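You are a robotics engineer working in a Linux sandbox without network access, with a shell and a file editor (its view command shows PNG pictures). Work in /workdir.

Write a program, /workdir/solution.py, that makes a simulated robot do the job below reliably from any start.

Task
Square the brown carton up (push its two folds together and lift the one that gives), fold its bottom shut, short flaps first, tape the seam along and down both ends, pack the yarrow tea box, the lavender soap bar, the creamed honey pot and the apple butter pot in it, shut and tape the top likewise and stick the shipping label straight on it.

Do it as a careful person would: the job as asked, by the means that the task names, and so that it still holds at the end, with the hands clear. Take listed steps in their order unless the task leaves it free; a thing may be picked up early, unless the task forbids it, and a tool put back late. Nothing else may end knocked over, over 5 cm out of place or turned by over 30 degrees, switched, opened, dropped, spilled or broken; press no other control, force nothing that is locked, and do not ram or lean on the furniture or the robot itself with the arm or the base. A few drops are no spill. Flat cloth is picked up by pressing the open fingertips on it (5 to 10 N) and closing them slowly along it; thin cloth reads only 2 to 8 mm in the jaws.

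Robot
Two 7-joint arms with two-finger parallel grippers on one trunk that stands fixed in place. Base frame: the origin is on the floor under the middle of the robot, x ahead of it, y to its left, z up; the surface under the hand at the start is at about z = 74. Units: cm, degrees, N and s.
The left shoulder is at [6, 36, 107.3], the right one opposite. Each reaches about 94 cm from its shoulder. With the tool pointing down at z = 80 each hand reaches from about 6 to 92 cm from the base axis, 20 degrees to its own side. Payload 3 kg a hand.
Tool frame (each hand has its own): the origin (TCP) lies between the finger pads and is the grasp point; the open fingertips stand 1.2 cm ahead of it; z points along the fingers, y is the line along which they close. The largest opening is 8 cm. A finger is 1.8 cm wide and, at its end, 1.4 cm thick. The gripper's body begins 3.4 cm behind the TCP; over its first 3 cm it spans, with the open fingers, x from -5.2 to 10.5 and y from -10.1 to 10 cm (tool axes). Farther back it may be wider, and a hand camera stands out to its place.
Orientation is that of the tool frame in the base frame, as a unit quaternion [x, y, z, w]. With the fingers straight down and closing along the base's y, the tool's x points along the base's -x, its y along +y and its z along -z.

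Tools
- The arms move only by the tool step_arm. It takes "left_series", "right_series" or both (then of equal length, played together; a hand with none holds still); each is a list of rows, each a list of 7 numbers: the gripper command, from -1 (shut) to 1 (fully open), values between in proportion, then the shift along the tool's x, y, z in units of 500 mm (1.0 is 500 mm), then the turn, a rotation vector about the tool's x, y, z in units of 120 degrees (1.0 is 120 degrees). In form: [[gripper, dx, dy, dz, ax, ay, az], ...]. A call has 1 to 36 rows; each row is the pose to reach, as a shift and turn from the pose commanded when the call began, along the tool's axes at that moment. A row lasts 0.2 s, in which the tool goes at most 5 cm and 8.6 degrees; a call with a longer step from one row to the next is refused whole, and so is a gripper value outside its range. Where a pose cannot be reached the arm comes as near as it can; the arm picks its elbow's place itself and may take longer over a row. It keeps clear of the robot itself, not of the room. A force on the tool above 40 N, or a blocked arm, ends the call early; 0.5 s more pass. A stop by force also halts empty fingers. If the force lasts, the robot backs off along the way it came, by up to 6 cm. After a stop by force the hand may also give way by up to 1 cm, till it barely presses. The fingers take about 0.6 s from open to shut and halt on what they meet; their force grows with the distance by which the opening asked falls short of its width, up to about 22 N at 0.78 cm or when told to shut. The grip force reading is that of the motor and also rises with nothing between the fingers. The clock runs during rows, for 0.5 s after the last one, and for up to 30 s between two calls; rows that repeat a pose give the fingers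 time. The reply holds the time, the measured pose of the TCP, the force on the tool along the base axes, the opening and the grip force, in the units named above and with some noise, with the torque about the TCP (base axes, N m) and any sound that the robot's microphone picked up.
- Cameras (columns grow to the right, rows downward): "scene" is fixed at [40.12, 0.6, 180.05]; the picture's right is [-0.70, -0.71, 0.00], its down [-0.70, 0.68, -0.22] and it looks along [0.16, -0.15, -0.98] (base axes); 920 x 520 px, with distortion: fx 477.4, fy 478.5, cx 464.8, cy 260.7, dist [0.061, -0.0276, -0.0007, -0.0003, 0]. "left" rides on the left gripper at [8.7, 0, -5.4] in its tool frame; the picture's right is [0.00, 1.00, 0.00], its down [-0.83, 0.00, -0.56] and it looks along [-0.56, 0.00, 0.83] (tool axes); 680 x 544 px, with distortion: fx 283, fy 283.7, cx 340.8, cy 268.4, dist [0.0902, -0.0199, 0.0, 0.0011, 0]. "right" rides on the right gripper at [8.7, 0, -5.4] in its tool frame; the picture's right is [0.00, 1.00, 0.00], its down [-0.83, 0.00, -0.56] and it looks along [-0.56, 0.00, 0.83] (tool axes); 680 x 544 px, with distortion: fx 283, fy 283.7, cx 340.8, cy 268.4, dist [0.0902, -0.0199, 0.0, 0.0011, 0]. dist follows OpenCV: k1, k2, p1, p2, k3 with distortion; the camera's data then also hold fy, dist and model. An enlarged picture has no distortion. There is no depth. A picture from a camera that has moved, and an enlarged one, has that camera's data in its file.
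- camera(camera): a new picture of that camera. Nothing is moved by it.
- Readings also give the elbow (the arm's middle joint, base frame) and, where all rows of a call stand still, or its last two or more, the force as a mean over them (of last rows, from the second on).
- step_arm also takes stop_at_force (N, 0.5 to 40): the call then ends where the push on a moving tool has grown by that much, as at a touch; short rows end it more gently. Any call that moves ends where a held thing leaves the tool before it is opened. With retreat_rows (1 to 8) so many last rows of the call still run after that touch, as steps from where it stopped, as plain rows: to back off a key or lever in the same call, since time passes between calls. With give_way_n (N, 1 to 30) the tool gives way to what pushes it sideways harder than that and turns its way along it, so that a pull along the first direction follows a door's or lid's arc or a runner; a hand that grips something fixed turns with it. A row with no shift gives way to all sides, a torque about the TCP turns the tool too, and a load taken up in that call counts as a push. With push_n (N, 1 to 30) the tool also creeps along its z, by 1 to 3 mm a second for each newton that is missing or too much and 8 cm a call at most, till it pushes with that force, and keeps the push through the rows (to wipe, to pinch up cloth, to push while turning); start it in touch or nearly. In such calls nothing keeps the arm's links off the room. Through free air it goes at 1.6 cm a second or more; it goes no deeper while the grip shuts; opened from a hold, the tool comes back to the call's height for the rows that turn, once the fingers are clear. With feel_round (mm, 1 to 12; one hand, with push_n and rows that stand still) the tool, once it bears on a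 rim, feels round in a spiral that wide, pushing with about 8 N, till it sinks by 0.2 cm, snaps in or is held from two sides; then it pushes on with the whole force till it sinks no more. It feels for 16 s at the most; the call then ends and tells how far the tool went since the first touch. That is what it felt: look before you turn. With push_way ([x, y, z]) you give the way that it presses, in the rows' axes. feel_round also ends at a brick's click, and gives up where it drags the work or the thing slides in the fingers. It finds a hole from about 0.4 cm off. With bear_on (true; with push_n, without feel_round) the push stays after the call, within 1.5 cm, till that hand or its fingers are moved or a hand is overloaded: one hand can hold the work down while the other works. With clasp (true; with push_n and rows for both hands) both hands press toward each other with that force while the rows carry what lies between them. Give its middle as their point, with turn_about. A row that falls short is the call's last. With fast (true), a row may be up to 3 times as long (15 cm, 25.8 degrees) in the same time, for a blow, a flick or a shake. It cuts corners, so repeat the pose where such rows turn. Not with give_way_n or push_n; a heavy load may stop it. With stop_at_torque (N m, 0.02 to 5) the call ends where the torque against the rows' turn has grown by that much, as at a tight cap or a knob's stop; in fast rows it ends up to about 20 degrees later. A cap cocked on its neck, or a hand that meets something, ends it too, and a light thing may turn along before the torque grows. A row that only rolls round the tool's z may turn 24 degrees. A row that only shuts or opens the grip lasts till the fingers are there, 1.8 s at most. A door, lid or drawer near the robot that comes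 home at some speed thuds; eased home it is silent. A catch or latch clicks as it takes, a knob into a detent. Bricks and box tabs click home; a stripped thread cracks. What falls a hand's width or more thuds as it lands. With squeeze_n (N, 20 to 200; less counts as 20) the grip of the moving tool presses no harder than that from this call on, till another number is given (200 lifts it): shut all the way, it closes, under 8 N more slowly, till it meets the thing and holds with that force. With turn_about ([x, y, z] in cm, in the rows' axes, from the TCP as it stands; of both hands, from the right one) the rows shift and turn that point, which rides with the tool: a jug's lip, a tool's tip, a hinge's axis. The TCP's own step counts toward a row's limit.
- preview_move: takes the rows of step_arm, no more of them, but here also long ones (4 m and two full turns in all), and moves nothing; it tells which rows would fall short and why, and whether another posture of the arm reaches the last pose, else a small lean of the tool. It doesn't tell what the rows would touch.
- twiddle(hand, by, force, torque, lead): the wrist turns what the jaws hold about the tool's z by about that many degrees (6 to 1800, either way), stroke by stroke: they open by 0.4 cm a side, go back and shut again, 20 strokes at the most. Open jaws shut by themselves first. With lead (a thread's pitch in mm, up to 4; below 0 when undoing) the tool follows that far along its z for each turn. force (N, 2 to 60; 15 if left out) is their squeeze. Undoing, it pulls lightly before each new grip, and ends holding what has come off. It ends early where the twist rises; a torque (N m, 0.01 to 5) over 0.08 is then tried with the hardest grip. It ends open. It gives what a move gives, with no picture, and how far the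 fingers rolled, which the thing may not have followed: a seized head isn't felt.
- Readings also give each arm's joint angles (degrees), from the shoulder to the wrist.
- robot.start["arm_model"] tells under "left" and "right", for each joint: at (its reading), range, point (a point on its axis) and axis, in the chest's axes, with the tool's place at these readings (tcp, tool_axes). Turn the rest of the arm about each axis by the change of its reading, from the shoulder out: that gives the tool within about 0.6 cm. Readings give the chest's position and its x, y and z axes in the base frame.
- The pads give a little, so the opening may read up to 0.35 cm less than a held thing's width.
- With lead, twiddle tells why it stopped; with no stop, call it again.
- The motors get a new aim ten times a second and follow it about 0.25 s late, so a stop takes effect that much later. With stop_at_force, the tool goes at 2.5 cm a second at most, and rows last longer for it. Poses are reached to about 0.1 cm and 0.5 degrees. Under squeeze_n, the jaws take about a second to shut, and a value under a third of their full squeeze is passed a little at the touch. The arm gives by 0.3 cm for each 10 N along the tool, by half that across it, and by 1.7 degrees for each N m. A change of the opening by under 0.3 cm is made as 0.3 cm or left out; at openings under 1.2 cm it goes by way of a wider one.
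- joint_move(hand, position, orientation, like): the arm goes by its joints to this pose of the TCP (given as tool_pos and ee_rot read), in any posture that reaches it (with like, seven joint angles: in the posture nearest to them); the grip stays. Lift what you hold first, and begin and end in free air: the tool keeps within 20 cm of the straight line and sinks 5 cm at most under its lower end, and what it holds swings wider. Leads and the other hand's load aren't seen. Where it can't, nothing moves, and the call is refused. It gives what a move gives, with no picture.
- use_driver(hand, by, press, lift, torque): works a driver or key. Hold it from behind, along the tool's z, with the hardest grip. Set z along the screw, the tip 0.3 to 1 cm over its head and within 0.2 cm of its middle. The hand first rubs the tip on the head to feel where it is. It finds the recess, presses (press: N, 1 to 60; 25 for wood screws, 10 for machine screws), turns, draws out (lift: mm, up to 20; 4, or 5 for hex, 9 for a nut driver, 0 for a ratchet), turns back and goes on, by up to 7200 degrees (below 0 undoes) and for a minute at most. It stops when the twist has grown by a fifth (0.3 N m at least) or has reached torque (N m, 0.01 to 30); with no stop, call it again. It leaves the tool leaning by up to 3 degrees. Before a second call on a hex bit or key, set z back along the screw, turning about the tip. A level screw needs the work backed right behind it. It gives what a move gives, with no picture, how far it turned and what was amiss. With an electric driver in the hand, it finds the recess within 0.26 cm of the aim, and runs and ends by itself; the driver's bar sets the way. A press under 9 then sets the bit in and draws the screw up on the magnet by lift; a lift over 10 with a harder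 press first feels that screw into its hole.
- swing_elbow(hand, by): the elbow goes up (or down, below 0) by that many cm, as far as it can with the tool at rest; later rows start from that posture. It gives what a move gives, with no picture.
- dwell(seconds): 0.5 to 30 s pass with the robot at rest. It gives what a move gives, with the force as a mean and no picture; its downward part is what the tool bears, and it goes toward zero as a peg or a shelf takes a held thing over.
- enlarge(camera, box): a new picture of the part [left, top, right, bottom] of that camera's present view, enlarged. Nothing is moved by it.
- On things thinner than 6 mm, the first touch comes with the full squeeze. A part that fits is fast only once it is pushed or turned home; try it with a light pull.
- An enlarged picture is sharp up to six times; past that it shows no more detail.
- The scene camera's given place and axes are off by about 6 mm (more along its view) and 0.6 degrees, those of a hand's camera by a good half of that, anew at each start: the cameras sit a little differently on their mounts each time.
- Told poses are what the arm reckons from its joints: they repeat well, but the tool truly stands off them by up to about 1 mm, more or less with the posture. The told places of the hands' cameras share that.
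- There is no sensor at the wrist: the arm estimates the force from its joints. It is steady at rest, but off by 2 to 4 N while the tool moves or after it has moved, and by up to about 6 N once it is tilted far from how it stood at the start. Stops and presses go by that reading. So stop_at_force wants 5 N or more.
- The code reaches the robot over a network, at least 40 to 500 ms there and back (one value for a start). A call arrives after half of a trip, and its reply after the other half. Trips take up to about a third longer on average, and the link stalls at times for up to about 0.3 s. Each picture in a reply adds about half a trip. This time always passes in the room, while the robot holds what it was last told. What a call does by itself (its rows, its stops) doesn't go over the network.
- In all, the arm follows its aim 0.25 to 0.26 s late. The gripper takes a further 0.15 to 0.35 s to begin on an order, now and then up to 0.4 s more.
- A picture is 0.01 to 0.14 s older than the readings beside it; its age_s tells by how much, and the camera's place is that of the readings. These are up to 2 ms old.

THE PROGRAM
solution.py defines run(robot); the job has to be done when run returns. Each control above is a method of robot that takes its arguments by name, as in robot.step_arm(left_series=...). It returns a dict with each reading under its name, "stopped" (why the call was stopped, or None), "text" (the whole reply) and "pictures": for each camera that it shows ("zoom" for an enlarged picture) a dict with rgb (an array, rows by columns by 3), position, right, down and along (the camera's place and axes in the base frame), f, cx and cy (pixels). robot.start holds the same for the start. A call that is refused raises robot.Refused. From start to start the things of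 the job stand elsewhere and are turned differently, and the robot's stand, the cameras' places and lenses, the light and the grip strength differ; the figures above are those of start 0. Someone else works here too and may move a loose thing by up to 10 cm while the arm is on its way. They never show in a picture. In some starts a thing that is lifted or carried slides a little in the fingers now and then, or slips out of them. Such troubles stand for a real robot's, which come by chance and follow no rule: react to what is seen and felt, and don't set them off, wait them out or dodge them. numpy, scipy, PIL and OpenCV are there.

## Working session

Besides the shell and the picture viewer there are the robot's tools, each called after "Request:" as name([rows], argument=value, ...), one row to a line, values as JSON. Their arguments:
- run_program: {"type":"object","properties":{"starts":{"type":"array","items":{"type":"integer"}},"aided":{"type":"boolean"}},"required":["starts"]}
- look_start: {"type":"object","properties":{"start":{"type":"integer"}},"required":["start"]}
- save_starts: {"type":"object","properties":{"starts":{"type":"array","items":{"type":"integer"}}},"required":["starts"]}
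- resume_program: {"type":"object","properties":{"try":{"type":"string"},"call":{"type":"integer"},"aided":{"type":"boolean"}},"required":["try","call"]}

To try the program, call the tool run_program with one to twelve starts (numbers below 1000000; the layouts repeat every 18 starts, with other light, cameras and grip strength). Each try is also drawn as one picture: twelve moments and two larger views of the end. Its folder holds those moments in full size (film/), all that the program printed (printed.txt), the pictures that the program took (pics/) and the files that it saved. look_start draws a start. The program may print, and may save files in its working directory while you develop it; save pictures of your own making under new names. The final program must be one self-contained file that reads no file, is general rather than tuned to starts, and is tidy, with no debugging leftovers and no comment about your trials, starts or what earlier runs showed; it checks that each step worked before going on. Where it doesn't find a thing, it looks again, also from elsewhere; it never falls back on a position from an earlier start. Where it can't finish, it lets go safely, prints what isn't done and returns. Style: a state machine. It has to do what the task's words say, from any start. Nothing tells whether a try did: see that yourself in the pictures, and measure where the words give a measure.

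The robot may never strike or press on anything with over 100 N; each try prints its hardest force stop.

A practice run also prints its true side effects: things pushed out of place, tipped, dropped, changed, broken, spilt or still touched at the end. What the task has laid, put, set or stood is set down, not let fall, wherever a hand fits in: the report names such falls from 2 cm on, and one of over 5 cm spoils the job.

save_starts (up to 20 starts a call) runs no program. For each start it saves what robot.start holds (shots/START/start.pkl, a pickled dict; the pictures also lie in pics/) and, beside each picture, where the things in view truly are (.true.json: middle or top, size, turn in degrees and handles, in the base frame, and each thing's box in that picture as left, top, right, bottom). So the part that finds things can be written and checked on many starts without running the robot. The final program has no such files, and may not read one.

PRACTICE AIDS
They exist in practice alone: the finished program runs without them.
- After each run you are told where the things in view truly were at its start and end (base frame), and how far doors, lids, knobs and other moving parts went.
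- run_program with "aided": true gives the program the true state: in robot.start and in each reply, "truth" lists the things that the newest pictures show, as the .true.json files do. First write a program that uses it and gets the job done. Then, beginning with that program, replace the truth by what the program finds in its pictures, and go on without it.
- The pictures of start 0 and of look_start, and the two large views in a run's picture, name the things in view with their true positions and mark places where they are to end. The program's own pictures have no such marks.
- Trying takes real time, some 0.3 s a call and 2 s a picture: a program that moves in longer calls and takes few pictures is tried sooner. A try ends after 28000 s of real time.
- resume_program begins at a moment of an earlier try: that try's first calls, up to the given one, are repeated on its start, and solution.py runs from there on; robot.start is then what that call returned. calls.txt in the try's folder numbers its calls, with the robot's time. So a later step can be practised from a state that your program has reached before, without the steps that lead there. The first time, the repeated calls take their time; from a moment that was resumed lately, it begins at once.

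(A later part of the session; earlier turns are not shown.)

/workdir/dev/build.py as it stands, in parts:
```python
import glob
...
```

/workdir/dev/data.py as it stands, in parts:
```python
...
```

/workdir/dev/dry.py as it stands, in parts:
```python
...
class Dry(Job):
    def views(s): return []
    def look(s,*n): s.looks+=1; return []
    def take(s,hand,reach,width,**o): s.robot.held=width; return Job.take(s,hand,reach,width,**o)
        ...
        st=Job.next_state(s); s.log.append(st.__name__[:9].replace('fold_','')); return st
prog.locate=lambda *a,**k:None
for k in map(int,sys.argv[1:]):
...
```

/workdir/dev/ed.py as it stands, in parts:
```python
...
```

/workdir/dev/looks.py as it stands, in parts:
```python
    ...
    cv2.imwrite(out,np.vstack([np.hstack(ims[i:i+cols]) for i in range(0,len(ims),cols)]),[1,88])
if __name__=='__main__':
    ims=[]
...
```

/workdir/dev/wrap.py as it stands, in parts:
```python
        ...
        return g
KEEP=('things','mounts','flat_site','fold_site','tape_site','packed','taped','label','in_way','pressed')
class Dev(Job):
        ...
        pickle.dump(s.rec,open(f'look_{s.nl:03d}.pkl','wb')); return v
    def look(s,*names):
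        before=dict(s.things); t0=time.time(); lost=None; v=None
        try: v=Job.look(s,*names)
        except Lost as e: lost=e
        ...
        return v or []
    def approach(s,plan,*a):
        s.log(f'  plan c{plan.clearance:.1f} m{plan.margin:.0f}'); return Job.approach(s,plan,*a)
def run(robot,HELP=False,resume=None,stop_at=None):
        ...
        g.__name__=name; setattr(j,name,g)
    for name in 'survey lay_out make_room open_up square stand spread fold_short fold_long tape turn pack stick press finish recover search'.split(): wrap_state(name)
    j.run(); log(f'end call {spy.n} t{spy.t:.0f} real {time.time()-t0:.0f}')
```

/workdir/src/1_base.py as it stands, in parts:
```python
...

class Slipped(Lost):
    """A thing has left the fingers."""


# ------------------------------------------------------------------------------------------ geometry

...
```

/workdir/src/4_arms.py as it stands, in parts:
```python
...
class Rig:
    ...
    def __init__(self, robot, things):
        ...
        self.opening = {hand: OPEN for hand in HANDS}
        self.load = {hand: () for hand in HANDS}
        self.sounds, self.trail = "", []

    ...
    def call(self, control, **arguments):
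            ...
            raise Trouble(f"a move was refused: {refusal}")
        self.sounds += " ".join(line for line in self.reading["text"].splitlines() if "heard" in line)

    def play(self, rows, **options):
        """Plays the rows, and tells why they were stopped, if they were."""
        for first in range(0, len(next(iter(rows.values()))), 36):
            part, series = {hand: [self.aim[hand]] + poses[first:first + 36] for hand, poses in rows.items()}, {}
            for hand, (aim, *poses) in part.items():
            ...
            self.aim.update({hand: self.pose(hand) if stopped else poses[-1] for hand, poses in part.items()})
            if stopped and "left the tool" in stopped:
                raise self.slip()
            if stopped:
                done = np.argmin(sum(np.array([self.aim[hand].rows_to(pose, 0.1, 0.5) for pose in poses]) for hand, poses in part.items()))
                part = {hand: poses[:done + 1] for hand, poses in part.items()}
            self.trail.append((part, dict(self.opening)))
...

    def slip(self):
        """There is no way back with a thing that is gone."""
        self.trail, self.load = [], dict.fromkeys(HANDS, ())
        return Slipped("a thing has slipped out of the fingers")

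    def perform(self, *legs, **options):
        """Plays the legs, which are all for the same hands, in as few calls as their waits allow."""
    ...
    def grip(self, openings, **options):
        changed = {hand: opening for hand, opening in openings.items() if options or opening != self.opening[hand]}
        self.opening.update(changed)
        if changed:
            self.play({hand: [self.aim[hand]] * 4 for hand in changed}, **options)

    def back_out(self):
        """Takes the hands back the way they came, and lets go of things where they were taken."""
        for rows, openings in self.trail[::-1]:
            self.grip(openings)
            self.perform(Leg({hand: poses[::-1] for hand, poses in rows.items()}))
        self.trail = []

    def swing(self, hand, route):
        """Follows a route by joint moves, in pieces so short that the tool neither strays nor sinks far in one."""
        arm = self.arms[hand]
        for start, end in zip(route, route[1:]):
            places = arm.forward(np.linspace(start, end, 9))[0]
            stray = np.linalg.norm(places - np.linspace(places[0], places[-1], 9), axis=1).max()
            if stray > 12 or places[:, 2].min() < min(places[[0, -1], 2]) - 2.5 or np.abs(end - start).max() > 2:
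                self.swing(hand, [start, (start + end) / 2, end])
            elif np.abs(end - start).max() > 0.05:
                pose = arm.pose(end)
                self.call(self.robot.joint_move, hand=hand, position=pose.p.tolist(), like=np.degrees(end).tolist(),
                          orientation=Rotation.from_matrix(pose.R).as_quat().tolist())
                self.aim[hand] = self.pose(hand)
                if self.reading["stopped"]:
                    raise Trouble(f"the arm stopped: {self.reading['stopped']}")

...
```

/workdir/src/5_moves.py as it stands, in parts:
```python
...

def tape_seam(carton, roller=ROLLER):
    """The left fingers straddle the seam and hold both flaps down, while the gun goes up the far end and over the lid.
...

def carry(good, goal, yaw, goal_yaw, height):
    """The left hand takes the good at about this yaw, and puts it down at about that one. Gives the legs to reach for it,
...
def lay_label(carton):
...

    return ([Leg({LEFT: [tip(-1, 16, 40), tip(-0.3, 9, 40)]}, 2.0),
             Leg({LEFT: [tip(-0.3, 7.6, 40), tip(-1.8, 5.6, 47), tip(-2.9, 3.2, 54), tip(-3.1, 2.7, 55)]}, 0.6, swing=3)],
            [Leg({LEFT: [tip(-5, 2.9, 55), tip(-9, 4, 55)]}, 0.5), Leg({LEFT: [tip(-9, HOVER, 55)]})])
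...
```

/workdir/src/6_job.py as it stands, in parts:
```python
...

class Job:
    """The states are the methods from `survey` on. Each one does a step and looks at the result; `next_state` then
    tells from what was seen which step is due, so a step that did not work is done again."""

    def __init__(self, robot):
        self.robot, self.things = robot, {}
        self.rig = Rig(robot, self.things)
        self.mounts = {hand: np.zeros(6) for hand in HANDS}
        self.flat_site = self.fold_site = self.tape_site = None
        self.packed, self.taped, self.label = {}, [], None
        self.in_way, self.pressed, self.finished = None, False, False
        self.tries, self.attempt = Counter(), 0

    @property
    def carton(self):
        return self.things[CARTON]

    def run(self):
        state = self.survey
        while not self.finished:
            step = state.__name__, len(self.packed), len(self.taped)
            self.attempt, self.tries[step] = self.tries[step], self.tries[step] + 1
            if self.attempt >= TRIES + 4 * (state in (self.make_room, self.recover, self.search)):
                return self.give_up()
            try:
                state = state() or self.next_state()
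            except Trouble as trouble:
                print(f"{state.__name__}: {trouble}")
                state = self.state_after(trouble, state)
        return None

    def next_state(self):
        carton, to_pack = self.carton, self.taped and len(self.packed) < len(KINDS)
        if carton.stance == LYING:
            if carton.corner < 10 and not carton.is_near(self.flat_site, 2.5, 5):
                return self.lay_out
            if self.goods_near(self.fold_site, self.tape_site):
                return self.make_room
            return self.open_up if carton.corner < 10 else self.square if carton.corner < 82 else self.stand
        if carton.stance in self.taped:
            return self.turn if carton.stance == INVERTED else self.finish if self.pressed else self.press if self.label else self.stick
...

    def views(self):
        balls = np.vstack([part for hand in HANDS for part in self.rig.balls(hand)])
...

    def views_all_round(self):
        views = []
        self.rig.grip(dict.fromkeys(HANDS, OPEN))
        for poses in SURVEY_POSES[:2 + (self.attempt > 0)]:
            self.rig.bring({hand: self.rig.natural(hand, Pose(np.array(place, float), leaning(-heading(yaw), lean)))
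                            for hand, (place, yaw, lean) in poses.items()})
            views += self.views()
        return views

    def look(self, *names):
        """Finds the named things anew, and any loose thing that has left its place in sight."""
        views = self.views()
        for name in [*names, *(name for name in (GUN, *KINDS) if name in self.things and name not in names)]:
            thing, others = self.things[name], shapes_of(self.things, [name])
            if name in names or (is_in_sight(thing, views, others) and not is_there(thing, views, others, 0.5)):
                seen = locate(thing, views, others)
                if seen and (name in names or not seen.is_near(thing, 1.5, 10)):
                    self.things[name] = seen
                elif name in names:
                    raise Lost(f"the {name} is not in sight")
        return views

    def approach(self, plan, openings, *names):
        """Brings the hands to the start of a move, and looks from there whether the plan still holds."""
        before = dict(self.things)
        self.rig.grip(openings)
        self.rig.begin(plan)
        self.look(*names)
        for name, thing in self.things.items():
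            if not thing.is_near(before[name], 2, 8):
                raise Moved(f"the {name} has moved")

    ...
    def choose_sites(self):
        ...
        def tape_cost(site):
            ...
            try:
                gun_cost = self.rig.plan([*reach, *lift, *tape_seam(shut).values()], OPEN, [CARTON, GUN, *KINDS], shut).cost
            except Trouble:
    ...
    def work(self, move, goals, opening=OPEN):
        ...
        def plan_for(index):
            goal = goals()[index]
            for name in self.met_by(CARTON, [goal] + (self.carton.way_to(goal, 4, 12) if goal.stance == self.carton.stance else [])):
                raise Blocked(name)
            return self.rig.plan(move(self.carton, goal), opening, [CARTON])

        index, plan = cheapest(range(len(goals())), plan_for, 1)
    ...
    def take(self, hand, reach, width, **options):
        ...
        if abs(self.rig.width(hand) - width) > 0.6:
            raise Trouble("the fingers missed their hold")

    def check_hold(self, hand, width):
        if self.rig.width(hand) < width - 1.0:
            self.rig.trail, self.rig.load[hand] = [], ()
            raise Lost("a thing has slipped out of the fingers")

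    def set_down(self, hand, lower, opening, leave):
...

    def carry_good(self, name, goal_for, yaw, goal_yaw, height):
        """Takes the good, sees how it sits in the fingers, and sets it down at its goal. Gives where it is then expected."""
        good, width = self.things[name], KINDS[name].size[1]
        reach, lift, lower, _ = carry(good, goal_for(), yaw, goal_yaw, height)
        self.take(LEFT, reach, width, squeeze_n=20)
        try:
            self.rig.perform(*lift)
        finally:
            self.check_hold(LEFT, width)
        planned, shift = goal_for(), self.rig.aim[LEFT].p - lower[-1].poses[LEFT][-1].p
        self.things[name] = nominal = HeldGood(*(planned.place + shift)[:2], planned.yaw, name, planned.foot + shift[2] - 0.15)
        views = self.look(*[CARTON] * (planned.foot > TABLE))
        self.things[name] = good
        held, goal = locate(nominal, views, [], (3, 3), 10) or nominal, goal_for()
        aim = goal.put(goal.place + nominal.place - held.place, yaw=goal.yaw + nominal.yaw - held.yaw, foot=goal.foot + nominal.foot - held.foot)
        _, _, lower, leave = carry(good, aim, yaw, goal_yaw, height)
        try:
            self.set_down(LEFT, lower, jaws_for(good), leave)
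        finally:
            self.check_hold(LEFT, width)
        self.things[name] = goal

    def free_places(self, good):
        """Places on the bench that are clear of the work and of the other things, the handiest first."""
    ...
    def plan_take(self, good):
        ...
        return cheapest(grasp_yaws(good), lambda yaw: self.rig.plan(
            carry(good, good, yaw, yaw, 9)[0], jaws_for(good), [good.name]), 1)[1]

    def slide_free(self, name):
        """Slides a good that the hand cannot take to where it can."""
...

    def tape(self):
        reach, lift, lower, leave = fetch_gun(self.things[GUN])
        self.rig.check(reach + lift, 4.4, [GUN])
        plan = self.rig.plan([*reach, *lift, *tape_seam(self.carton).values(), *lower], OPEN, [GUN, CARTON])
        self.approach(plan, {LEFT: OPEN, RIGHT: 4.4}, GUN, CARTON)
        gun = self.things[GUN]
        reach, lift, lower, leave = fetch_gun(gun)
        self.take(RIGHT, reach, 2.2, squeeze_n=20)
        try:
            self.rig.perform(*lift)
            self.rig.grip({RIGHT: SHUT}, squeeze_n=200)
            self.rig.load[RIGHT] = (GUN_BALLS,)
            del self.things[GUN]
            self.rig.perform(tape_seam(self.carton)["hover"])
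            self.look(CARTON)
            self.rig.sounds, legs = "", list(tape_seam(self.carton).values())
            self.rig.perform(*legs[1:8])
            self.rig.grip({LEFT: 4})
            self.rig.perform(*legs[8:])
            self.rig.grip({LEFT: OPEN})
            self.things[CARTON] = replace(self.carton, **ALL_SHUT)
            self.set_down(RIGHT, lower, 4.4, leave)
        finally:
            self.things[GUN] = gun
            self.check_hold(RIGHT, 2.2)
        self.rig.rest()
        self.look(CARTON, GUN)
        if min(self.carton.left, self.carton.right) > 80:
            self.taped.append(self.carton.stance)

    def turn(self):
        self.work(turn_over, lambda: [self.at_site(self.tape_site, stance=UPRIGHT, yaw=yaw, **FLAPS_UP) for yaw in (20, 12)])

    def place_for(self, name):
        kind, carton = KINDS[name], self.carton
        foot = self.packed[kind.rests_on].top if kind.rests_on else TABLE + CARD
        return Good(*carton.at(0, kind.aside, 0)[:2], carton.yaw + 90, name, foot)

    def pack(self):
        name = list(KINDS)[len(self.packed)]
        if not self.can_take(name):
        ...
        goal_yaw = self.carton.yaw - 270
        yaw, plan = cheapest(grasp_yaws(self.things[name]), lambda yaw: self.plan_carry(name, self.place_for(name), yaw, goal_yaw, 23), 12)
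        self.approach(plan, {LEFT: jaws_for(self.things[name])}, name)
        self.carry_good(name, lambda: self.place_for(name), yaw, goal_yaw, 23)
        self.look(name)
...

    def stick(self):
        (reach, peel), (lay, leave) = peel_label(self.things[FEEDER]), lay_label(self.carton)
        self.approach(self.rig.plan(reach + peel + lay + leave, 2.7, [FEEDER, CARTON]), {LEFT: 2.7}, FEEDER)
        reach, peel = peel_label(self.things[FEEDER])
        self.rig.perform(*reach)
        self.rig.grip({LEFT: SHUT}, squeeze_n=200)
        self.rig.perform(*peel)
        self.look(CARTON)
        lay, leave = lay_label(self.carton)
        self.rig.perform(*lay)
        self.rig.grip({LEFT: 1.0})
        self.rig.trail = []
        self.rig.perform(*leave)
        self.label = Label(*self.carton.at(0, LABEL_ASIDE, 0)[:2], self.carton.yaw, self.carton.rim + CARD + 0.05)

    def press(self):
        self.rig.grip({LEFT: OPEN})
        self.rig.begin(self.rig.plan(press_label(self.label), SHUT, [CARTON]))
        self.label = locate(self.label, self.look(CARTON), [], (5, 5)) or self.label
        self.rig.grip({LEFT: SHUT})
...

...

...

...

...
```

View /workdir/dev/m0.jpg

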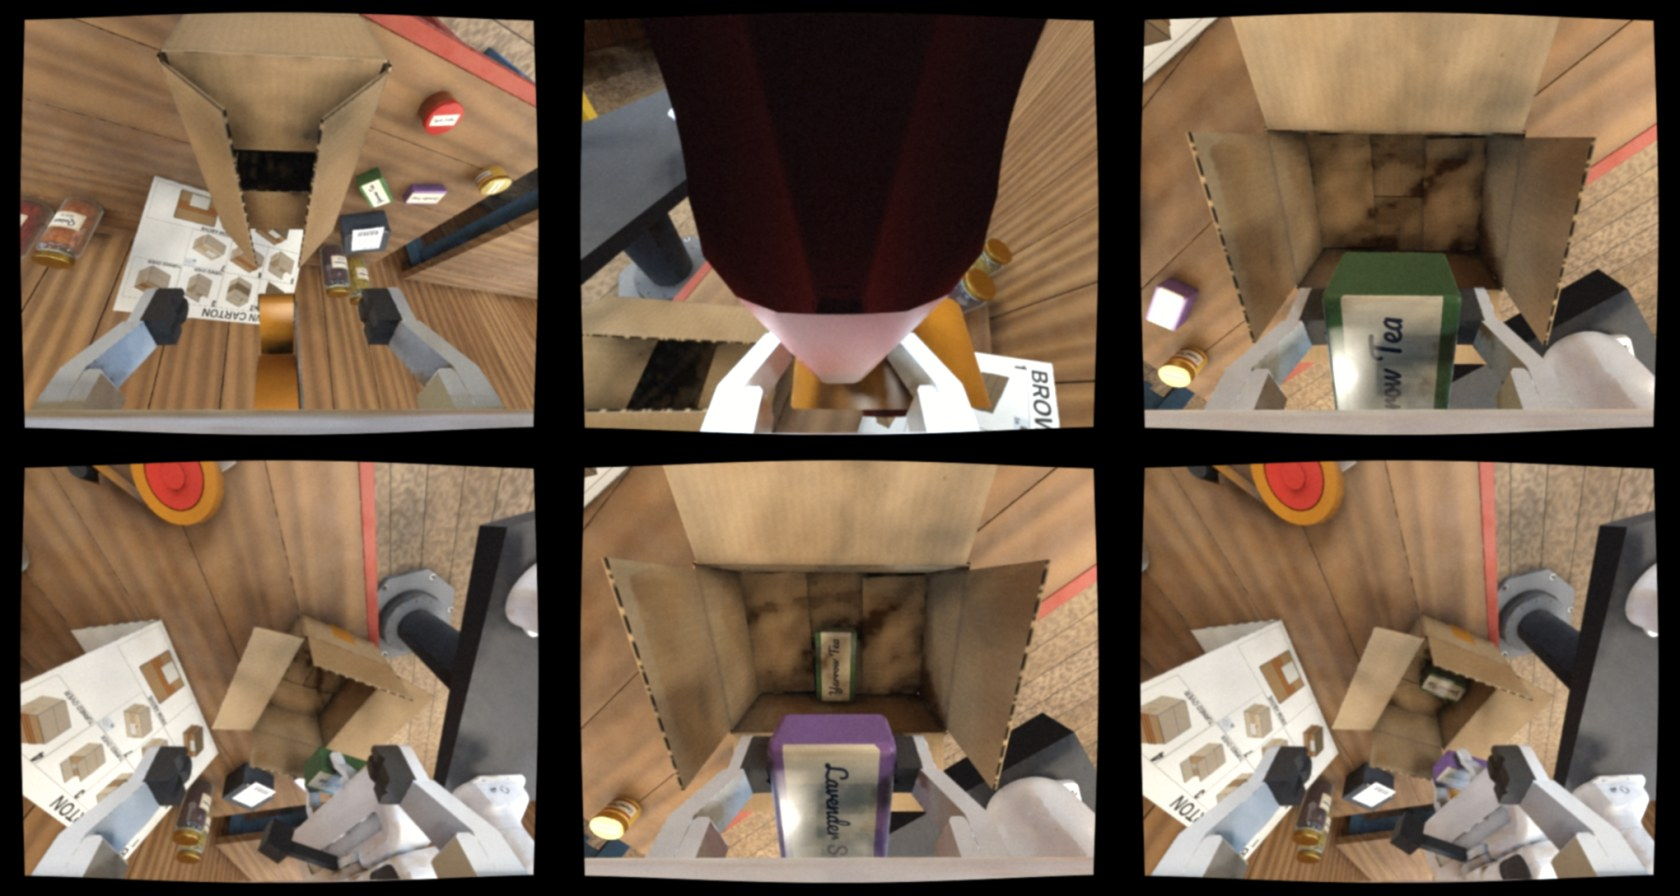

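```bash
cd /workdir/dev; python3 - <<'E'
from ed import *
sub('src/4_arms.py',
('''        self.load = {hand: () for hand in HANDS}
''','''        self.load, self.held = dict.fromkeys(HANDS, ()), {}
'''),
('''in self.reading["text"].splitlines() if "heard" in line)
''','''in self.reading["text"].splitlines() if "heard" in line)
        if "left the tool" in str(self.reading["stopped"]) or any(self.width(hand) < width - 0.8 for hand, width in self.held.items()):
            self.aim = {hand: self.pose(hand) for hand in HANDS}
            self.trail, self.load, self.held = [], dict.fromkeys(HANDS, ()), {}
            raise Lost("a thing has slipped out of the fingers")
'''),
('''            if stopped and "left the tool" in stopped:
                raise self.slip()
''',''),
('part = {hand: poses[:done + 1] for hand','part = {hand: poses[:max(done, 1)] for hand'),
('''    def slip(self):
        """There is no way back with a thing that is gone."""
        self.trail, self.load = [], dict.fromkeys(HANDS, ())
        return Slipped("a thing has slipped out of the fingers")

''',''),
('''        self.opening.update(changed)
''','''        self.opening.update(changed)
        for hand in (hand for hand in changed if changed[hand] > SHUT):
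            self.load[hand], _ = (), self.held.pop(hand, None)
'''))
between('src/4_arms.py','    def back_out(self):','    def swing(','''    def back_out(self):
        """Takes the hands back the way they came, and lets go of things where they were taken."""
        try:
            for rows, openings in self.trail[::-1]:
                self.grip(openings)
                self.perform(Leg({hand: poses[::-1] for hand, poses in rows.items()}))
        finally:
            self.trail = []

    def come_free(self):
        """Backs out, sets down whatever a hand still holds, and opens the hands in free air."""
        self.back_out()
        for hand, width in dict(self.held).items():
            self.feel(Leg({hand: [self.aim[hand].raised(TABLE + 2 - self.aim[hand].p[2])]}, 0.5), 10)
            self.grip({hand: min(width + 2, OPEN)})
        for hand in HANDS:
            if room(self.balls(hand)[1], self.blocks()) < 3:
                self.play(rows_of(self.aim, Leg({hand: [self.aim[hand].raised(10)]}), 2, 8))
        self.grip(dict.fromkeys(HANDS, OPEN))
        self.trail = []

''')
sub('src/1_base.py',('''

class Slipped(Lost):
    """A thing has left the fingers."""
''',''))
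between('src/5_moves.py','def tape_seam(','def carry(','''class Taping(NamedTuple):
    hover: list
    far_half: list
    near_half: list
    cuts: list
    leave: list


def tape_seam(carton):
    """The left fingers straddle the seam and hold both flaps down, while the gun goes up the far end and over the lid.
    Then they move to the left flap to steady the carton, and the gun goes down the near end and tips to cut the tape."""
    def gun(ahead, height, lean):
        R = turn(carton.aside, -lean) @ frame(carton.aside * cos(GUN_REST) - Z * sin(GUN_REST), x=Z)
        return Pose.placing(ROLLER, carton.at(ahead, 0, carton.lid + height), R)

    def straddle(height):
        return on_lid(carton, -9, 0, 0.35 + height, leaning(-carton.ahead, -22))

    def steady(height):
        return on_lid(carton, 6, 6, 0.42 + height, leaning(carton.aside, -28))

    def leg(left, right, step, swing=3):
        count = max(len(left), len(right))
        right = [gun(*stop) for stop in right]
        return Leg({LEFT: left * (count // len(left)), RIGHT: right * (count // len(right))}, step, 0, swing)

    above, halfway, past = (15, 6, 15), (3.5, 0.6, 13), (-5, 0.6, 25)
    holding, steadying = [straddle(-1.2)], [steady(-0.7)]
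    far_corner = [(12.7, -5, 12), (12.6, -2, 12), (12.7, -0.3, 12), (12.9, 0.8, 12), (12.3, 1.3, 15), (11.5, 1.2, 15)]
    near_corner = [(-9, 0.6, 40), (-12.4, 0.7, 50), (-14.2, 0.4, 50), (-14.2, -1.2, 50), (-13.1, -1.2, 50), (-13.1, -5, 50)]
    aside = [straddle(7).moved(17 * carton.aside), steady(6).moved(9 * carton.aside - 6 * carton.ahead)]
    return Taping([leg([straddle(HOVER + 2)], [(15, 10, 15)], 3, 5)],
                  [leg([straddle(7)], [above], 3),
                   leg([straddle(0.5), straddle(-0.3), *holding], [above], 0.5),
                   leg(holding, [(15, 0, 12), (14.7, -5, 12)], 2),
                   leg(holding, [*far_corner, (11.3, 0.6, 15), halfway], 0.5),
                   leg([straddle(4)], [halfway], 1),
                   leg(aside, [halfway], 4, 8)],
                  [leg([steady(3).moved(3 * carton.aside)], [past], 0.6),
                   leg([steady(0.5), *steadying], [past], 0.4),
                   leg(steadying, near_corner, 0.5, 2)],
                  [leg(steadying, [(-13.1, -5, lean)], 0.5, 2) for lean in (35, 29, 23)],
                  [leg([*steadying, steady(4)], [(-16, -5, 35)], 0.8),
                   leg([steady(HOVER).moved(6 * carton.aside)], [(-16, 7, 25)], 3)])


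def watch_end(carton, hand, end):
    """The hand's camera looks down on the lid and on one end."""
    return [Leg({hand: [on_lid(carton, 17 * end, 0, 15, leaning(end * carton.ahead, 0))]})]


''')
between('src/6_job.py','class Job:','    def views(self):','''class Job:
    """The states are the methods from `survey` on. Each one does a step and looks at the result; `next_state` then
    tells from what was seen which step is due, so a step that did not work is done again."""

    def __init__(self, robot):
        self.robot, self.things = robot, {}
        self.rig = Rig(robot, self.things)
        self.mounts = {hand: np.zeros(6) for hand in HANDS}
        self.flat_site = self.fold_site = self.tape_site = None
        self.packed, self.taped, self.label = {}, [], None
        self.in_way, self.carton_guesses, self.pressed, self.finished = None, [], False, False
        self.tries, self.attempt = Counter(), 0

    @property
    def carton(self):
        return self.things[CARTON]

    def run(self):
        state = self.survey
        while not self.finished:
            step = state.__name__, len(self.packed), len(self.taped)
            self.attempt, self.tries[step] = self.tries[step], self.tries[step] + 1
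            if self.attempt >= TRIES * (3 if state in (self.make_room, self.recover, self.finish) else 1):
                self.finished, state = state == self.finish, self.finish
                continue
            try:
                state = state() or self.next_state()
            except Trouble as trouble:
                print(f"{state.__name__}: {trouble}")
                state = self.state_after(trouble, state)
        for part in self.not_done():
            print("Not done:", part)

    def next_state(self):
        carton, to_pack = self.carton, self.taped and len(self.packed) < len(KINDS)
        if carton.stance == LYING:
            if carton.corner < 10 and not carton.is_near(self.flat_site, 2.5, 5):
                return self.lay_out
            if self.goods_near(self.fold_site, self.tape_site):
                return self.make_room
            return self.open_up if carton.corner < 10 else self.square if carton.corner < 82 else self.stand
        if carton.stance in self.taped:
            return self.turn if carton.stance == INVERTED else self.finish if self.pressed else self.press if self.label else self.stick
        if carton.sealed:
            return self.tape
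        if min(carton.left, carton.right) > 25 and not to_pack:
            return self.tape if min(carton.left, carton.right) > 37 and carton.is_near(self.tape_site, 4, 8) else self.fold_long
        if min(carton.far, carton.near) > 82 and not to_pack:
            return self.fold_long
        if max(carton.left, carton.right) > -45 or not carton.is_near(self.fold_site, 4, 10):
            return self.spread
        return self.pack if to_pack else self.fold_short

    def state_after(self, trouble, state):
        if state in (self.survey, self.inspect, self.finish):
            return state
        if isinstance(trouble, Blocked) and trouble.name in KINDS:
            self.in_way = trouble.name
            return self.make_room
        return self.next_state() if isinstance(trouble, Moved) else self.recover

    def not_done(self):
        stands = CARTON in self.things and self.carton.stance != LYING
        straight = self.pressed and abs(wrap(self.label.yaw - self.carton.yaw, 180)) < 5
        parts = {"squaring the carton up": stands, "shutting and taping its bottom": INVERTED in self.taped,
                 **{f"packing the {name}": name in self.packed for name in KINDS},
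                 "shutting and taping its top": UPRIGHT in self.taped, "sticking the label on straight": straight}
        return [part for part, done in parts.items() if not done]

    # ---- looking

''')
between('src/6_job.py','    def views_all_round(self):','    def approach(','''    def views_all_round(self):
        views = []
        for poses in SURVEY_POSES[:2 + (self.attempt > 0)]:
            self.rig.bring({hand: self.rig.natural(hand, Pose(np.array(place, float), leaning(-heading(yaw), lean)))
                            for hand, (place, yaw, lean) in poses.items()})
            views += self.views()
        return views

    def look(self, *names, angles=()):
        """Finds the named things anew, and any loose thing that has left its place in sight."""
        views = self.views()
        for name in [*names, *(name for name in (GUN, *KINDS) if name in self.things and name not in names)]:
            thing, others = self.things[name], shapes_of(self.things, [name])
            if name in names or (is_in_sight(thing, views, others) and not is_there(thing, views, others, 0.5)):
                seen = locate(thing, views, others, angles=angles * (name == CARTON))
                if seen and (name in names or not seen.is_near(thing, 1.5, 10)):
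                    self.things[name] = seen
                elif name in names:
                    raise Lost(f"the {name} is not in sight")
        return views

    def find_carton(self, views):
        """Finds the carton in any of the shapes that its last move may have left it in."""
        others = shapes_of(self.things, [CARTON])
        fits = [locate(guess, views, others, angles=guess.ANGLES) for guess in self.carton_guesses or [self.carton]]
        if not any(fits):
            raise Lost("the carton is not in sight")
        self.things[CARTON] = max(filter(None, fits), key=lambda fit: support(fit, views, others))
        self.carton_guesses = []

''')
sub('src/6_job.py',
('[*reach, *lift, *tape_seam(shut).values()]','sum(tape_seam(shut), reach + lift)'),
('''        goal = goals()[index]
        self.rig.perform(*move(self.carton, goal))
        self.rig.trail, self.things[CARTON] = [], goal
        self.look(CARTON)
''','''        start, goal = self.carton_guesses = [self.carton, goals()[index]]
        self.rig.perform(*move(start, goal))
        self.rig.trail, self.things[CARTON] = [], goal
        self.look(CARTON, angles=[name for name in goal.ANGLES if abs(getattr(goal, name) - getattr(start, name)) > 3])
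        self.carton_guesses = []
'''),
('''            raise Trouble("the fingers missed their hold")

    def check_hold(self, hand, width):
        if self.rig.width(hand) < width - 1.0:
            self.rig.trail, self.rig.load[hand] = [], ()
            raise Lost("a thing has slipped out of the fingers")
''','''            raise Trouble("the fingers missed their hold")
        self.rig.held[hand] = self.rig.width(hand)
'''),
('''        self.rig.trail, self.rig.load[hand] = [], ()
        self.rig.perform(*leave)
''','''        self.rig.trail = []
        self.rig.perform(*leave)
'''))
between('src/6_job.py','    def carry_good(','    def free_places(','''    def carry_good(self, name, goal_for, yaw, goal_yaw, height):
        """Takes the good, sees how it sits in the fingers, sets it down at its goal and finds it there."""
        good, planned = self.things[name], goal_for()
        reach, lift, lower, _ = carry(good, planned, yaw, goal_yaw, height)
        self.take(LEFT, reach, good.kind.size[1], squeeze_n=20)
        self.rig.perform(*lift)
        shift = self.rig.aim[LEFT].p - lower[-1].poses[LEFT][-1].p
        self.things[name] = nominal = HeldGood(*(planned.place + shift)[:2], planned.yaw, name, planned.foot + shift[2] - 0.15)
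        try:
            views = self.look(*[CARTON] * (planned.foot > TABLE))
        finally:
            self.things[name] = good
        held, goal = locate(nominal, views, [], (3, 3), 10 * (not good.kind.round)) or nominal, goal_for()
        aim = goal.put(goal.place + nominal.place - held.place, yaw=goal.yaw + nominal.yaw - held.yaw,
                       foot=goal.foot + nominal.foot - held.foot)
        _, _, lower, leave = carry(good, aim, yaw, goal_yaw, height)
        self.set_down(LEFT, lower, jaws_for(good), leave)
        self.things[name] = goal
        self.look(name)

''')
sub('src/6_job.py',
('''yaw, yaw, 9)
        self.look(name)
''','''yaw, yaw, 9)
'''),
('''goal_yaw, 23)
        self.look(name)
''','''goal_yaw, 23)
'''),
('''stance=UPRIGHT, yaw=yaw, **FLAPS_UP)''','''stance=UPRIGHT, yaw=yaw, sealed=False, **FLAPS_UP)'''))
between('src/6_job.py','    def tape(self):','    def turn(self):','''    def tape(self):
        reach, lift, lower, leave = fetch_gun(self.things[GUN])
        self.rig.check(reach + lift, 4.4, [GUN])
        plan = self.rig.plan(sum(tape_seam(self.carton), reach + lift) + lower, OPEN, [GUN, CARTON])
        self.approach(plan, {LEFT: OPEN, RIGHT: 4.4}, GUN, CARTON)
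        reach, lift, lower, leave = fetch_gun(self.things[GUN])
        self.take(RIGHT, reach, 2.2, squeeze_n=20)
        gun = self.things.pop(GUN)
        try:
            self.rig.perform(*lift)
            self.rig.grip({RIGHT: SHUT}, squeeze_n=200)
            self.rig.load[RIGHT] = (GUN_BALLS,)
            self.run_tape()
            self.set_down(RIGHT, lower, 4.4, leave)
        finally:
            self.things[GUN] = gun
        return self.inspect

    def run_tape(self):
        self.rig.perform(*tape_seam(self.carton).hover)
        self.look(CARTON)
        taping = tape_seam(self.carton)
        self.carton_guesses = [replace(self.carton, sealed=False, **LONG_AJAR), replace(self.carton, sealed=True, **ALL_SHUT)]
        self.rig.perform(*taping.far_half)
        self.rig.grip({LEFT: 4})
        self.rig.perform(*taping.near_half)
        self.rig.sounds = ""
        for cut in taping.cuts:
            if "snap" not in self.rig.sounds:
                self.rig.perform(cut)
        self.rig.perform(*taping.leave)

    def inspect(self):
        """Looks at the tape from both ends of the carton."""
        self.rig.come_free()
        views = []
        for end in (1, -1):
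            self.rig.begin(cheapest(HANDS, lambda hand: self.rig.plan(watch_end(self.carton, hand, end), OPEN, []))[1])
            views += self.views()
        self.find_carton(views)
        if self.carton.sealed and tape_shows(self.carton, views):
            self.taped.append(self.carton.stance)

''')
between('src/6_job.py','    def stick(self):','def run(robot)','''    def stick(self):
        (reach, peel), (lay, leave) = peel_label(self.things[FEEDER]), lay_label(self.carton)
        self.approach(self.rig.plan(reach + peel + lay + leave, 2.7, [FEEDER, CARTON]), {LEFT: 2.7}, FEEDER)
        reach, peel = peel_label(self.things[FEEDER])
        self.rig.perform(*reach)
        self.rig.grip({LEFT: SHUT}, squeeze_n=200)
        self.rig.perform(*peel)
        feeder = self.things[FEEDER]
        if is_there(Label(feeder.x, feeder.y, feeder.yaw), self.views(), [], 0.5):
            raise Trouble("the label is still on its feeder")
        self.rig.perform(*lay_label(self.carton)[0][:1])
        self.look(CARTON)
        lay, leave = lay_label(self.carton)
        self.rig.perform(*lay[1:])
        self.rig.grip({LEFT: 1.0})
        self.rig.trail, self.label = [], Label(*self.carton.at(0, LABEL_ASIDE, 0)[:2], self.carton.yaw, self.carton.lid + 0.05)
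        self.rig.perform(*leave)

    def press(self):
        def find_label():
            seen = locate(self.label, self.look(CARTON), [], (6, 6))
            if not seen:
                raise Lost("the label is not on the carton")
            return seen

        self.rig.grip({LEFT: OPEN})
        self.rig.begin(self.rig.plan(press_label(self.label), SHUT, [CARTON]))
        self.label = find_label()
        self.rig.grip({LEFT: SHUT})
        self.rig.perform(*press_label(self.label))
        self.rig.grip({LEFT: OPEN})
        self.rig.trail = []
        self.label, self.pressed = find_label(), True

    def recover(self):
        """Frees the hands, and looks for the loose things from several sides: near their last places, then all over."""
        self.rig.come_free()
        views = self.views_all_round()
        self.find_carton(views)
        for name in [name for name in (GUN, *KINDS) if name in self.things]:
            others = shapes_of(self.things, [name])
            seen = locate(self.things[name], views, others) or search_bench(name, self.things[BENCH], views, others)
            if not seen:
                raise Lost(f"the {name} is not in sight")
            self.things[name] = seen

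    def finish(self):
        self.rig.come_free()
        self.rig.rest()
        self.finished = True
        return self.finish


''')
sub('src/5_moves.py',('''    return ([Leg({LEFT: [tip(-1, 16, 40), tip(-0.3, 9, 40)]}, 2.0),
             Leg(''','''    return ([Leg({LEFT: [tip(-1, 16, 40)]}, 2.0), Leg({LEFT: [tip(-0.3, 9, 40)]}, 2.0),
             Leg('''))
sub('dev/wrap.py',('def look(s,*names):','def look(s,*names,**kw):'),('Job.look(s,*names)','Job.look(s,*names,**kw)'),
('finish recover search','finish recover inspect'),("'in_way','pressed')","'in_way','pressed','carton_guesses')"),
("    def approach(s,plan,*a):","""    def find_carton(s,v):
        g=(s.carton_guesses or [s.carton])[-1]
        try: Job.find_carton(s,v); g=s.carton
        finally: s.log(f"  find {s.nl} carton {s.carton.stance} sealed {s.carton.sealed} seen {short(s.carton)} | true {short(true_thing(CARTON,s.robot.T,g))}")
    def approach(s,plan,*a):"""))
sub('dev/dry.py',("def look(s,*n):","def find_carton(s,v): s.things[CARTON]=(s.carton_guesses or [s.carton])[-1]; s.carton_guesses=[]\n    def look(s,*n,**k):"),
("prog.locate=lambda *a,**k:None","prog.locate=lambda g,*a,**k:g; prog.tape_shows=lambda *a:True; prog.is_there=lambda *a:False"))
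E
cd ..; dev/par.sh dev/dry.py "0 1 2 3 4 5 6 7 8" "9 10 11 12 13 14 15 16 17" | sed 's/recover: //' | uniq | cut -c1-520
```

```text
0 46s calls 220 looks 42 T753 [(58, -28, -90), (53, -29, 60), (53, -29, 20)] ,lay_out c8m16,open_up c12m43,square c7m39,stand c9m38,spread c5m36,shor c5m19,long c2m42,tape c3m18,turn c7m8,spread c5m35,pack c3m18 yarr,pack c3m18 lave,pack c2m15 crea,pack c2m19 appl,shor c5m19,long c2m37,tape c3m14,stick c11m48,press,finish
square: the creamed honey pot is in the way
1 48s calls 252 looks 51 T834 [(50, -19, -90), (53, -29, 60), (57, -25, 20)] ,lay_out c8m25,make_room c16m24 yarr,open_up c11m25,square c18m48 crea,square c18m49 crea,square c6m26,stand c7m23,spread c5m27,shor c5m22,long c2m34,tape c3m18,turn c6m16,spread c5m25,pack c4m16 yarr,pack c4m26 lave,pack c1m16 crea,pack c2m19 appl,shor c5m19,long c2m20,tape c3m15,stick c15m53,press,finish
make_room: the arm stopped: out of reach left
the arm stopped: out of reach left
make_room: the arm stopped: out of reach left
the arm stopped: out of reach left
make_room: the arm stopped: out of reach left
the arm stopped: out of reach left
make_room: the arm stopped: out of reach left
the arm stopped: out of reach left
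make_room: the arm stopped: out of reach left
the arm stopped: out of reach left
make_room: the arm stopped: out of reach left
the arm stopped: out of reach left
make_room: the arm stopped: out of reach left
finish: the arm stopped: out of reach left
Not done: squaring the carton up
Not done: shutting and taping its bottom
Not done: packing the yarrow tea box
Not done: packing the lavender soap bar
Not done: packing the creamed honey pot
Not done: packing the apple butter pot
Not done: shutting and taping its top
Not done: sticking the label on straight
2 44s calls 152 looks 9 T316 [(58, -22, -90), (53, -25, 60), (57, -25, 20)] ,lay_out c8m36,make_room c9m13 lave,make_room c9m13 lave,make_room c9m13 lave,make_room c9m13 lave,make_room c9m13 lave,make_room c9m13 lave,make_room c9m13 lave
3 44s calls 233 looks 45 T777 [(58, -25, -90), (53, -29, 60), (57, -25, 20)] ,lay_out c6m29,make_room c15m41 yarr,open_up c10m42,square c6m41,stand c5m38,spread c5m23,shor c5m23,long c2m28,tape c3m19,turn c7m16,spread c5m25,pack c4m24 yarr,pack c4m25 lave,pack c1m16 crea,pack c2m18 appl,shor c5m19,long c2m20,tape c3m16,stick c15m54,press,finish
spread: the leaflet is in the way
Not done: packing the yarrow tea box
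Not done: packing the lavender soap bar
Not done: packing the creamed honey pot
Not done: packing the apple butter pot
Not done: shutting and taping its top
Not done: sticking the label on straight
4 35s calls 112 looks 16 T416 [(50, -10, -90), (57, -17, 52), (57, -21, 20)] ,open_up c11m27,square c6m28,stand c6m25,spread c5m24,shor c5m24,long c2m21,tape c3m14,turn c6m20,spread,spread,spread,spread,spread
lay_out: the left arm does not reach
Not done: squaring the carton up
Not done: shutting and taping its bottom
Not done: packing the yarrow tea box
Not done: packing the lavender soap bar
Not done: packing the creamed honey pot
Not done: packing the apple butter pot
Not done: shutting and taping its top
Not done: sticking the label on straight
5 18s calls 28 looks 0 T76 [(73, -16, -90), (64, -13, 60), (64, -17, 20)] ,lay_out,lay_out,lay_out,lay_out,lay_out
make_room: there is no place for the move
Not done: squaring the carton up
Not done: shutting and taping its bottom
Not done: packing the yarrow tea box
Not done: packing the lavender soap bar
Not done: packing the creamed honey pot
Not done: packing the apple butter pot
Not done: shutting and taping its top
Not done: sticking the label on straight
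6 33s calls 81 looks 2 T219 [(60, -25, -90), (59, -17, 60), (63, -21, 20)] ,lay_out c8m24,make_room,make_room,make_room,make_room,make_room,make_room,make_room,make_room,make_room,make_room,make_room,make_room,make_room
square: the yarrow tea box is in the way
7 40s calls 235 looks 45 T793 [(55, -19, -90), (54, -21, 60), (58, -25, 20)] ,lay_out c8m34,open_up c11m35,square c17m56 yarr,square c6m36,stand c8m36,spread c5m33,shor c5m22,long c2m26,tape c3m19,turn c6m16,spread c5m32,pack c5m29 yarr,pack c4m29 lave,pack c3m21 crea,pack c3m23 appl,shor c4m21,long c2m27,tape c3m17,stick c14m19,press,finish
8 46s calls 238 looks 45 T791 [(54, -31, -90), (53, -25, 60), (53, -25, 20)] ,lay_out c7m18,make_room c17m30 yarr,open_up c14m36,square c6m34,stand c6m36,spread c5m27,shor c5m21,long c2m26,tape c3m13,turn c11m12,spread c5m37,pack c5m27 yarr,pack c4m22 lave,pack c3m18 crea,pack c3m23 appl,shor c5m20,long c2m23,tape c3m12,stick c13m37,press,finish
lay_out: the left arm does not reach
Not done: squaring the carton up
Not done: shutting and taping its bottom
Not done: packing the yarrow tea box
Not done: packing the lavender soap bar
Not done: packing the creamed honey pot
Not done: packing the apple butter pot
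Not done: shutting and taping its top
Not done: sticking the label on straight
9 30s calls 28 looks 0 T76 [(63, -22, -90), (54, -25, 60), (58, -25, 20)] ,lay_out,lay_out,lay_out,lay_out,lay_out
10 40s calls 213 looks 42 T730 [(54, -10, -90), (57, -17, 52), (57, -25, 20)] ,lay_out c9m33,open_up c11m32,square c6m34,stand c7m25,spread c5m24,shor c5m24,long c2m21,tape c3m17,turn c6m16,spread c5m33,pack c4m37 yarr,pack c4m33 lave,pack c3m21 crea,pack c3m20 appl,shor c5m20,long c2m30,tape c3m15,stick c15m19,press,finish
11 39s calls 217 looks 42 T738 [(59, -10, -90), (58, -17, 60), (62, -17, 20)] ,open_up c11m46,square c6m41,stand c9m33,spread c5m30,shor c5m26,long c2m39,tape c3m18,turn c6m29,spread c5m40,pack c4m19 yarr,pack SLIDE lave c13m45,pack c4m37 lave,pack c3m19 crea,pack c3m23 appl,shor c5m27,long c2m23,tape c3m17,stick c15m49,press,finish
12 46s calls 233 looks 47 T773 [(58, -25, -90), (53, -29, 60), (57, -25, 20)] ,lay_out c8m30,make_room SLIDE yarr c15m54,make_room c16m54 yarr,open_up c11m41,square c6m36,stand c7m32,spread c5m36,shor c5m19,long c2m49,tape c3m17,turn c6m16,spread c5m25,pack c3m24 yarr,pack c3m11 lave,pack c1m18 crea,pack c2m19 appl,shor c5m19,long c2m35,tape c3m14,stick c15m38,press,finish
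13 43s calls 226 looks 46 T764 [(58, -16, -90), (57, -17, 52), (57, -25, 20)] ,lay_out c10m34,open_up c11m40,square c6m41,stand c5m37,spread c5m28,shor c5m25,long c2m42,tape c3m18,turn c6m16,spread c5m33,pack SLIDE yarr c5m27,pack c4m26 yarr,pack SLIDE lave c13m27,pack c4m26 lave,pack c3m20 crea,pack c3m26 appl,shor c5m20,long c2m30,tape c3m15,stick c15m20,press,finish
lay_out: the left arm does not reach
Not done: squaring the carton up
Not done: shutting and taping its bottom
Not done: packing the yarrow tea box
Not done: packing the lavender soap bar
Not done: packing the creamed honey pot
Not done: packing the apple butter pot
Not done: shutting and taping its top
Not done: sticking the label on straight
14 32s calls 28 looks 0 T76 [(59, -25, -90), (54, -29, 60), (58, -25, 20)] ,lay_out,lay_out,lay_out,lay_out,lay_out
make_room: there is no place for the move
Not done: squaring the carton up
Not done: shutting and taping its bottom
Not done: packing the yarrow tea box
Not done: packing the lavender soap bar
Not done: packing the creamed honey pot
Not done: packing the apple butter pot
Not done: shutting and taping its top
Not done: sticking the label on straight
15 26s calls 77 looks 2 T206 [(65, -19, -90), (64, -13, 60), (64, -13, 20)] ,make_room SLIDE yarr c15m23,make_room,make_room,make_room,make_room,make_room,make_room,make_room,make_room,make_room,make_room,make_room,make_room
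16 39s calls 220 looks 42 T751 [(59, -16, -90), (54, -21, 60), (62, -21, 20)] ,lay_out c8m42,open_up c11m42,square c6m43,stand c7m19,spread c5m33,shor c5m22,long c2m26,tape c3m16,turn c7m28,spread c5m40,pack c4m19 yarr,pack c4m23 lave,pack c3m23 crea,pack c3m22 appl,shor c4m21,long c2m28,tape c3m15,stick c15m49,press,finish
square: the yarrow tea box is in the way
17 44s calls 242 looks 45 T812 [(53, -22, -90), (52, -25, 60), (56, -25, 20)] ,lay_out c6m31,open_up c11m31,square c17m57 yarr,square c7m32,stand c7m33,spread c5m25,shor c5m20,long c2m25,tape c3m16,turn c6m16,spread c5m26,pack c4m21 yarr,pack c4m20 lave,pack c3m19 crea,pack c3m24 appl,shor c5m19,long c2m21,tape c3m15,stick c11m16,press,finish
```

```bash
cd /workdir/dev; cat > plot.py <<'E'
from off import *
def plot(th,extra=(),title=''):
    S=4; im=np.full((340,500,3),255,np.uint8); px=lambda P:np.c_[(42-P[:,1])*S,(108-P[:,0])*S].astype(np.int32)
    b=th[BENCH]; cv2.polylines(im,[px(np.array([[b.x,b.y],[b.x,b.y-140],[b.x+55,b.y-140],[b.x+55,b.y]]))],True,(0,0,200))
    for h in(36,-36): cv2.circle(im,tuple(px(np.array([[6,h]]))[0].tolist()),85*S,(200,200,200))
    col={TEA:(0,160,0),SOAP:(200,0,160),HONEY:(0,200,230),APPLE:(0,0,255),CARTON:(60,110,170)}
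    for n,t in list(th.items())+[('x',e) for e in extra]:
        if n==BENCH: continue
        for bl in t.blocks(): cv2.polylines(im,[cv2.convexHull(px(bl.edges()[0]))],True,col.get(n,(255,120,0) if n=='x' else (80,80,80)),1)
    cv2.putText(im,title+f' x0={b.x:.0f} yl={b.y:.0f}',(5,335),0,.6,(0,0,0),1); return im
if __name__=='__main__':
    ims=[plot(world(k)[1],title=str(k)) for k in map(int,sys.argv[1:])]
    while len(ims)%3: ims.append(ims[0]*0)
    cv2.imwrite('m0.jpg',np.vstack([np.hstack(ims[i:i+3]) for i in range(0,len(ims),3)]))
E
python3 plot.py 2 4 5 6 9 11 13 14 15
```

```text
(no output)
```

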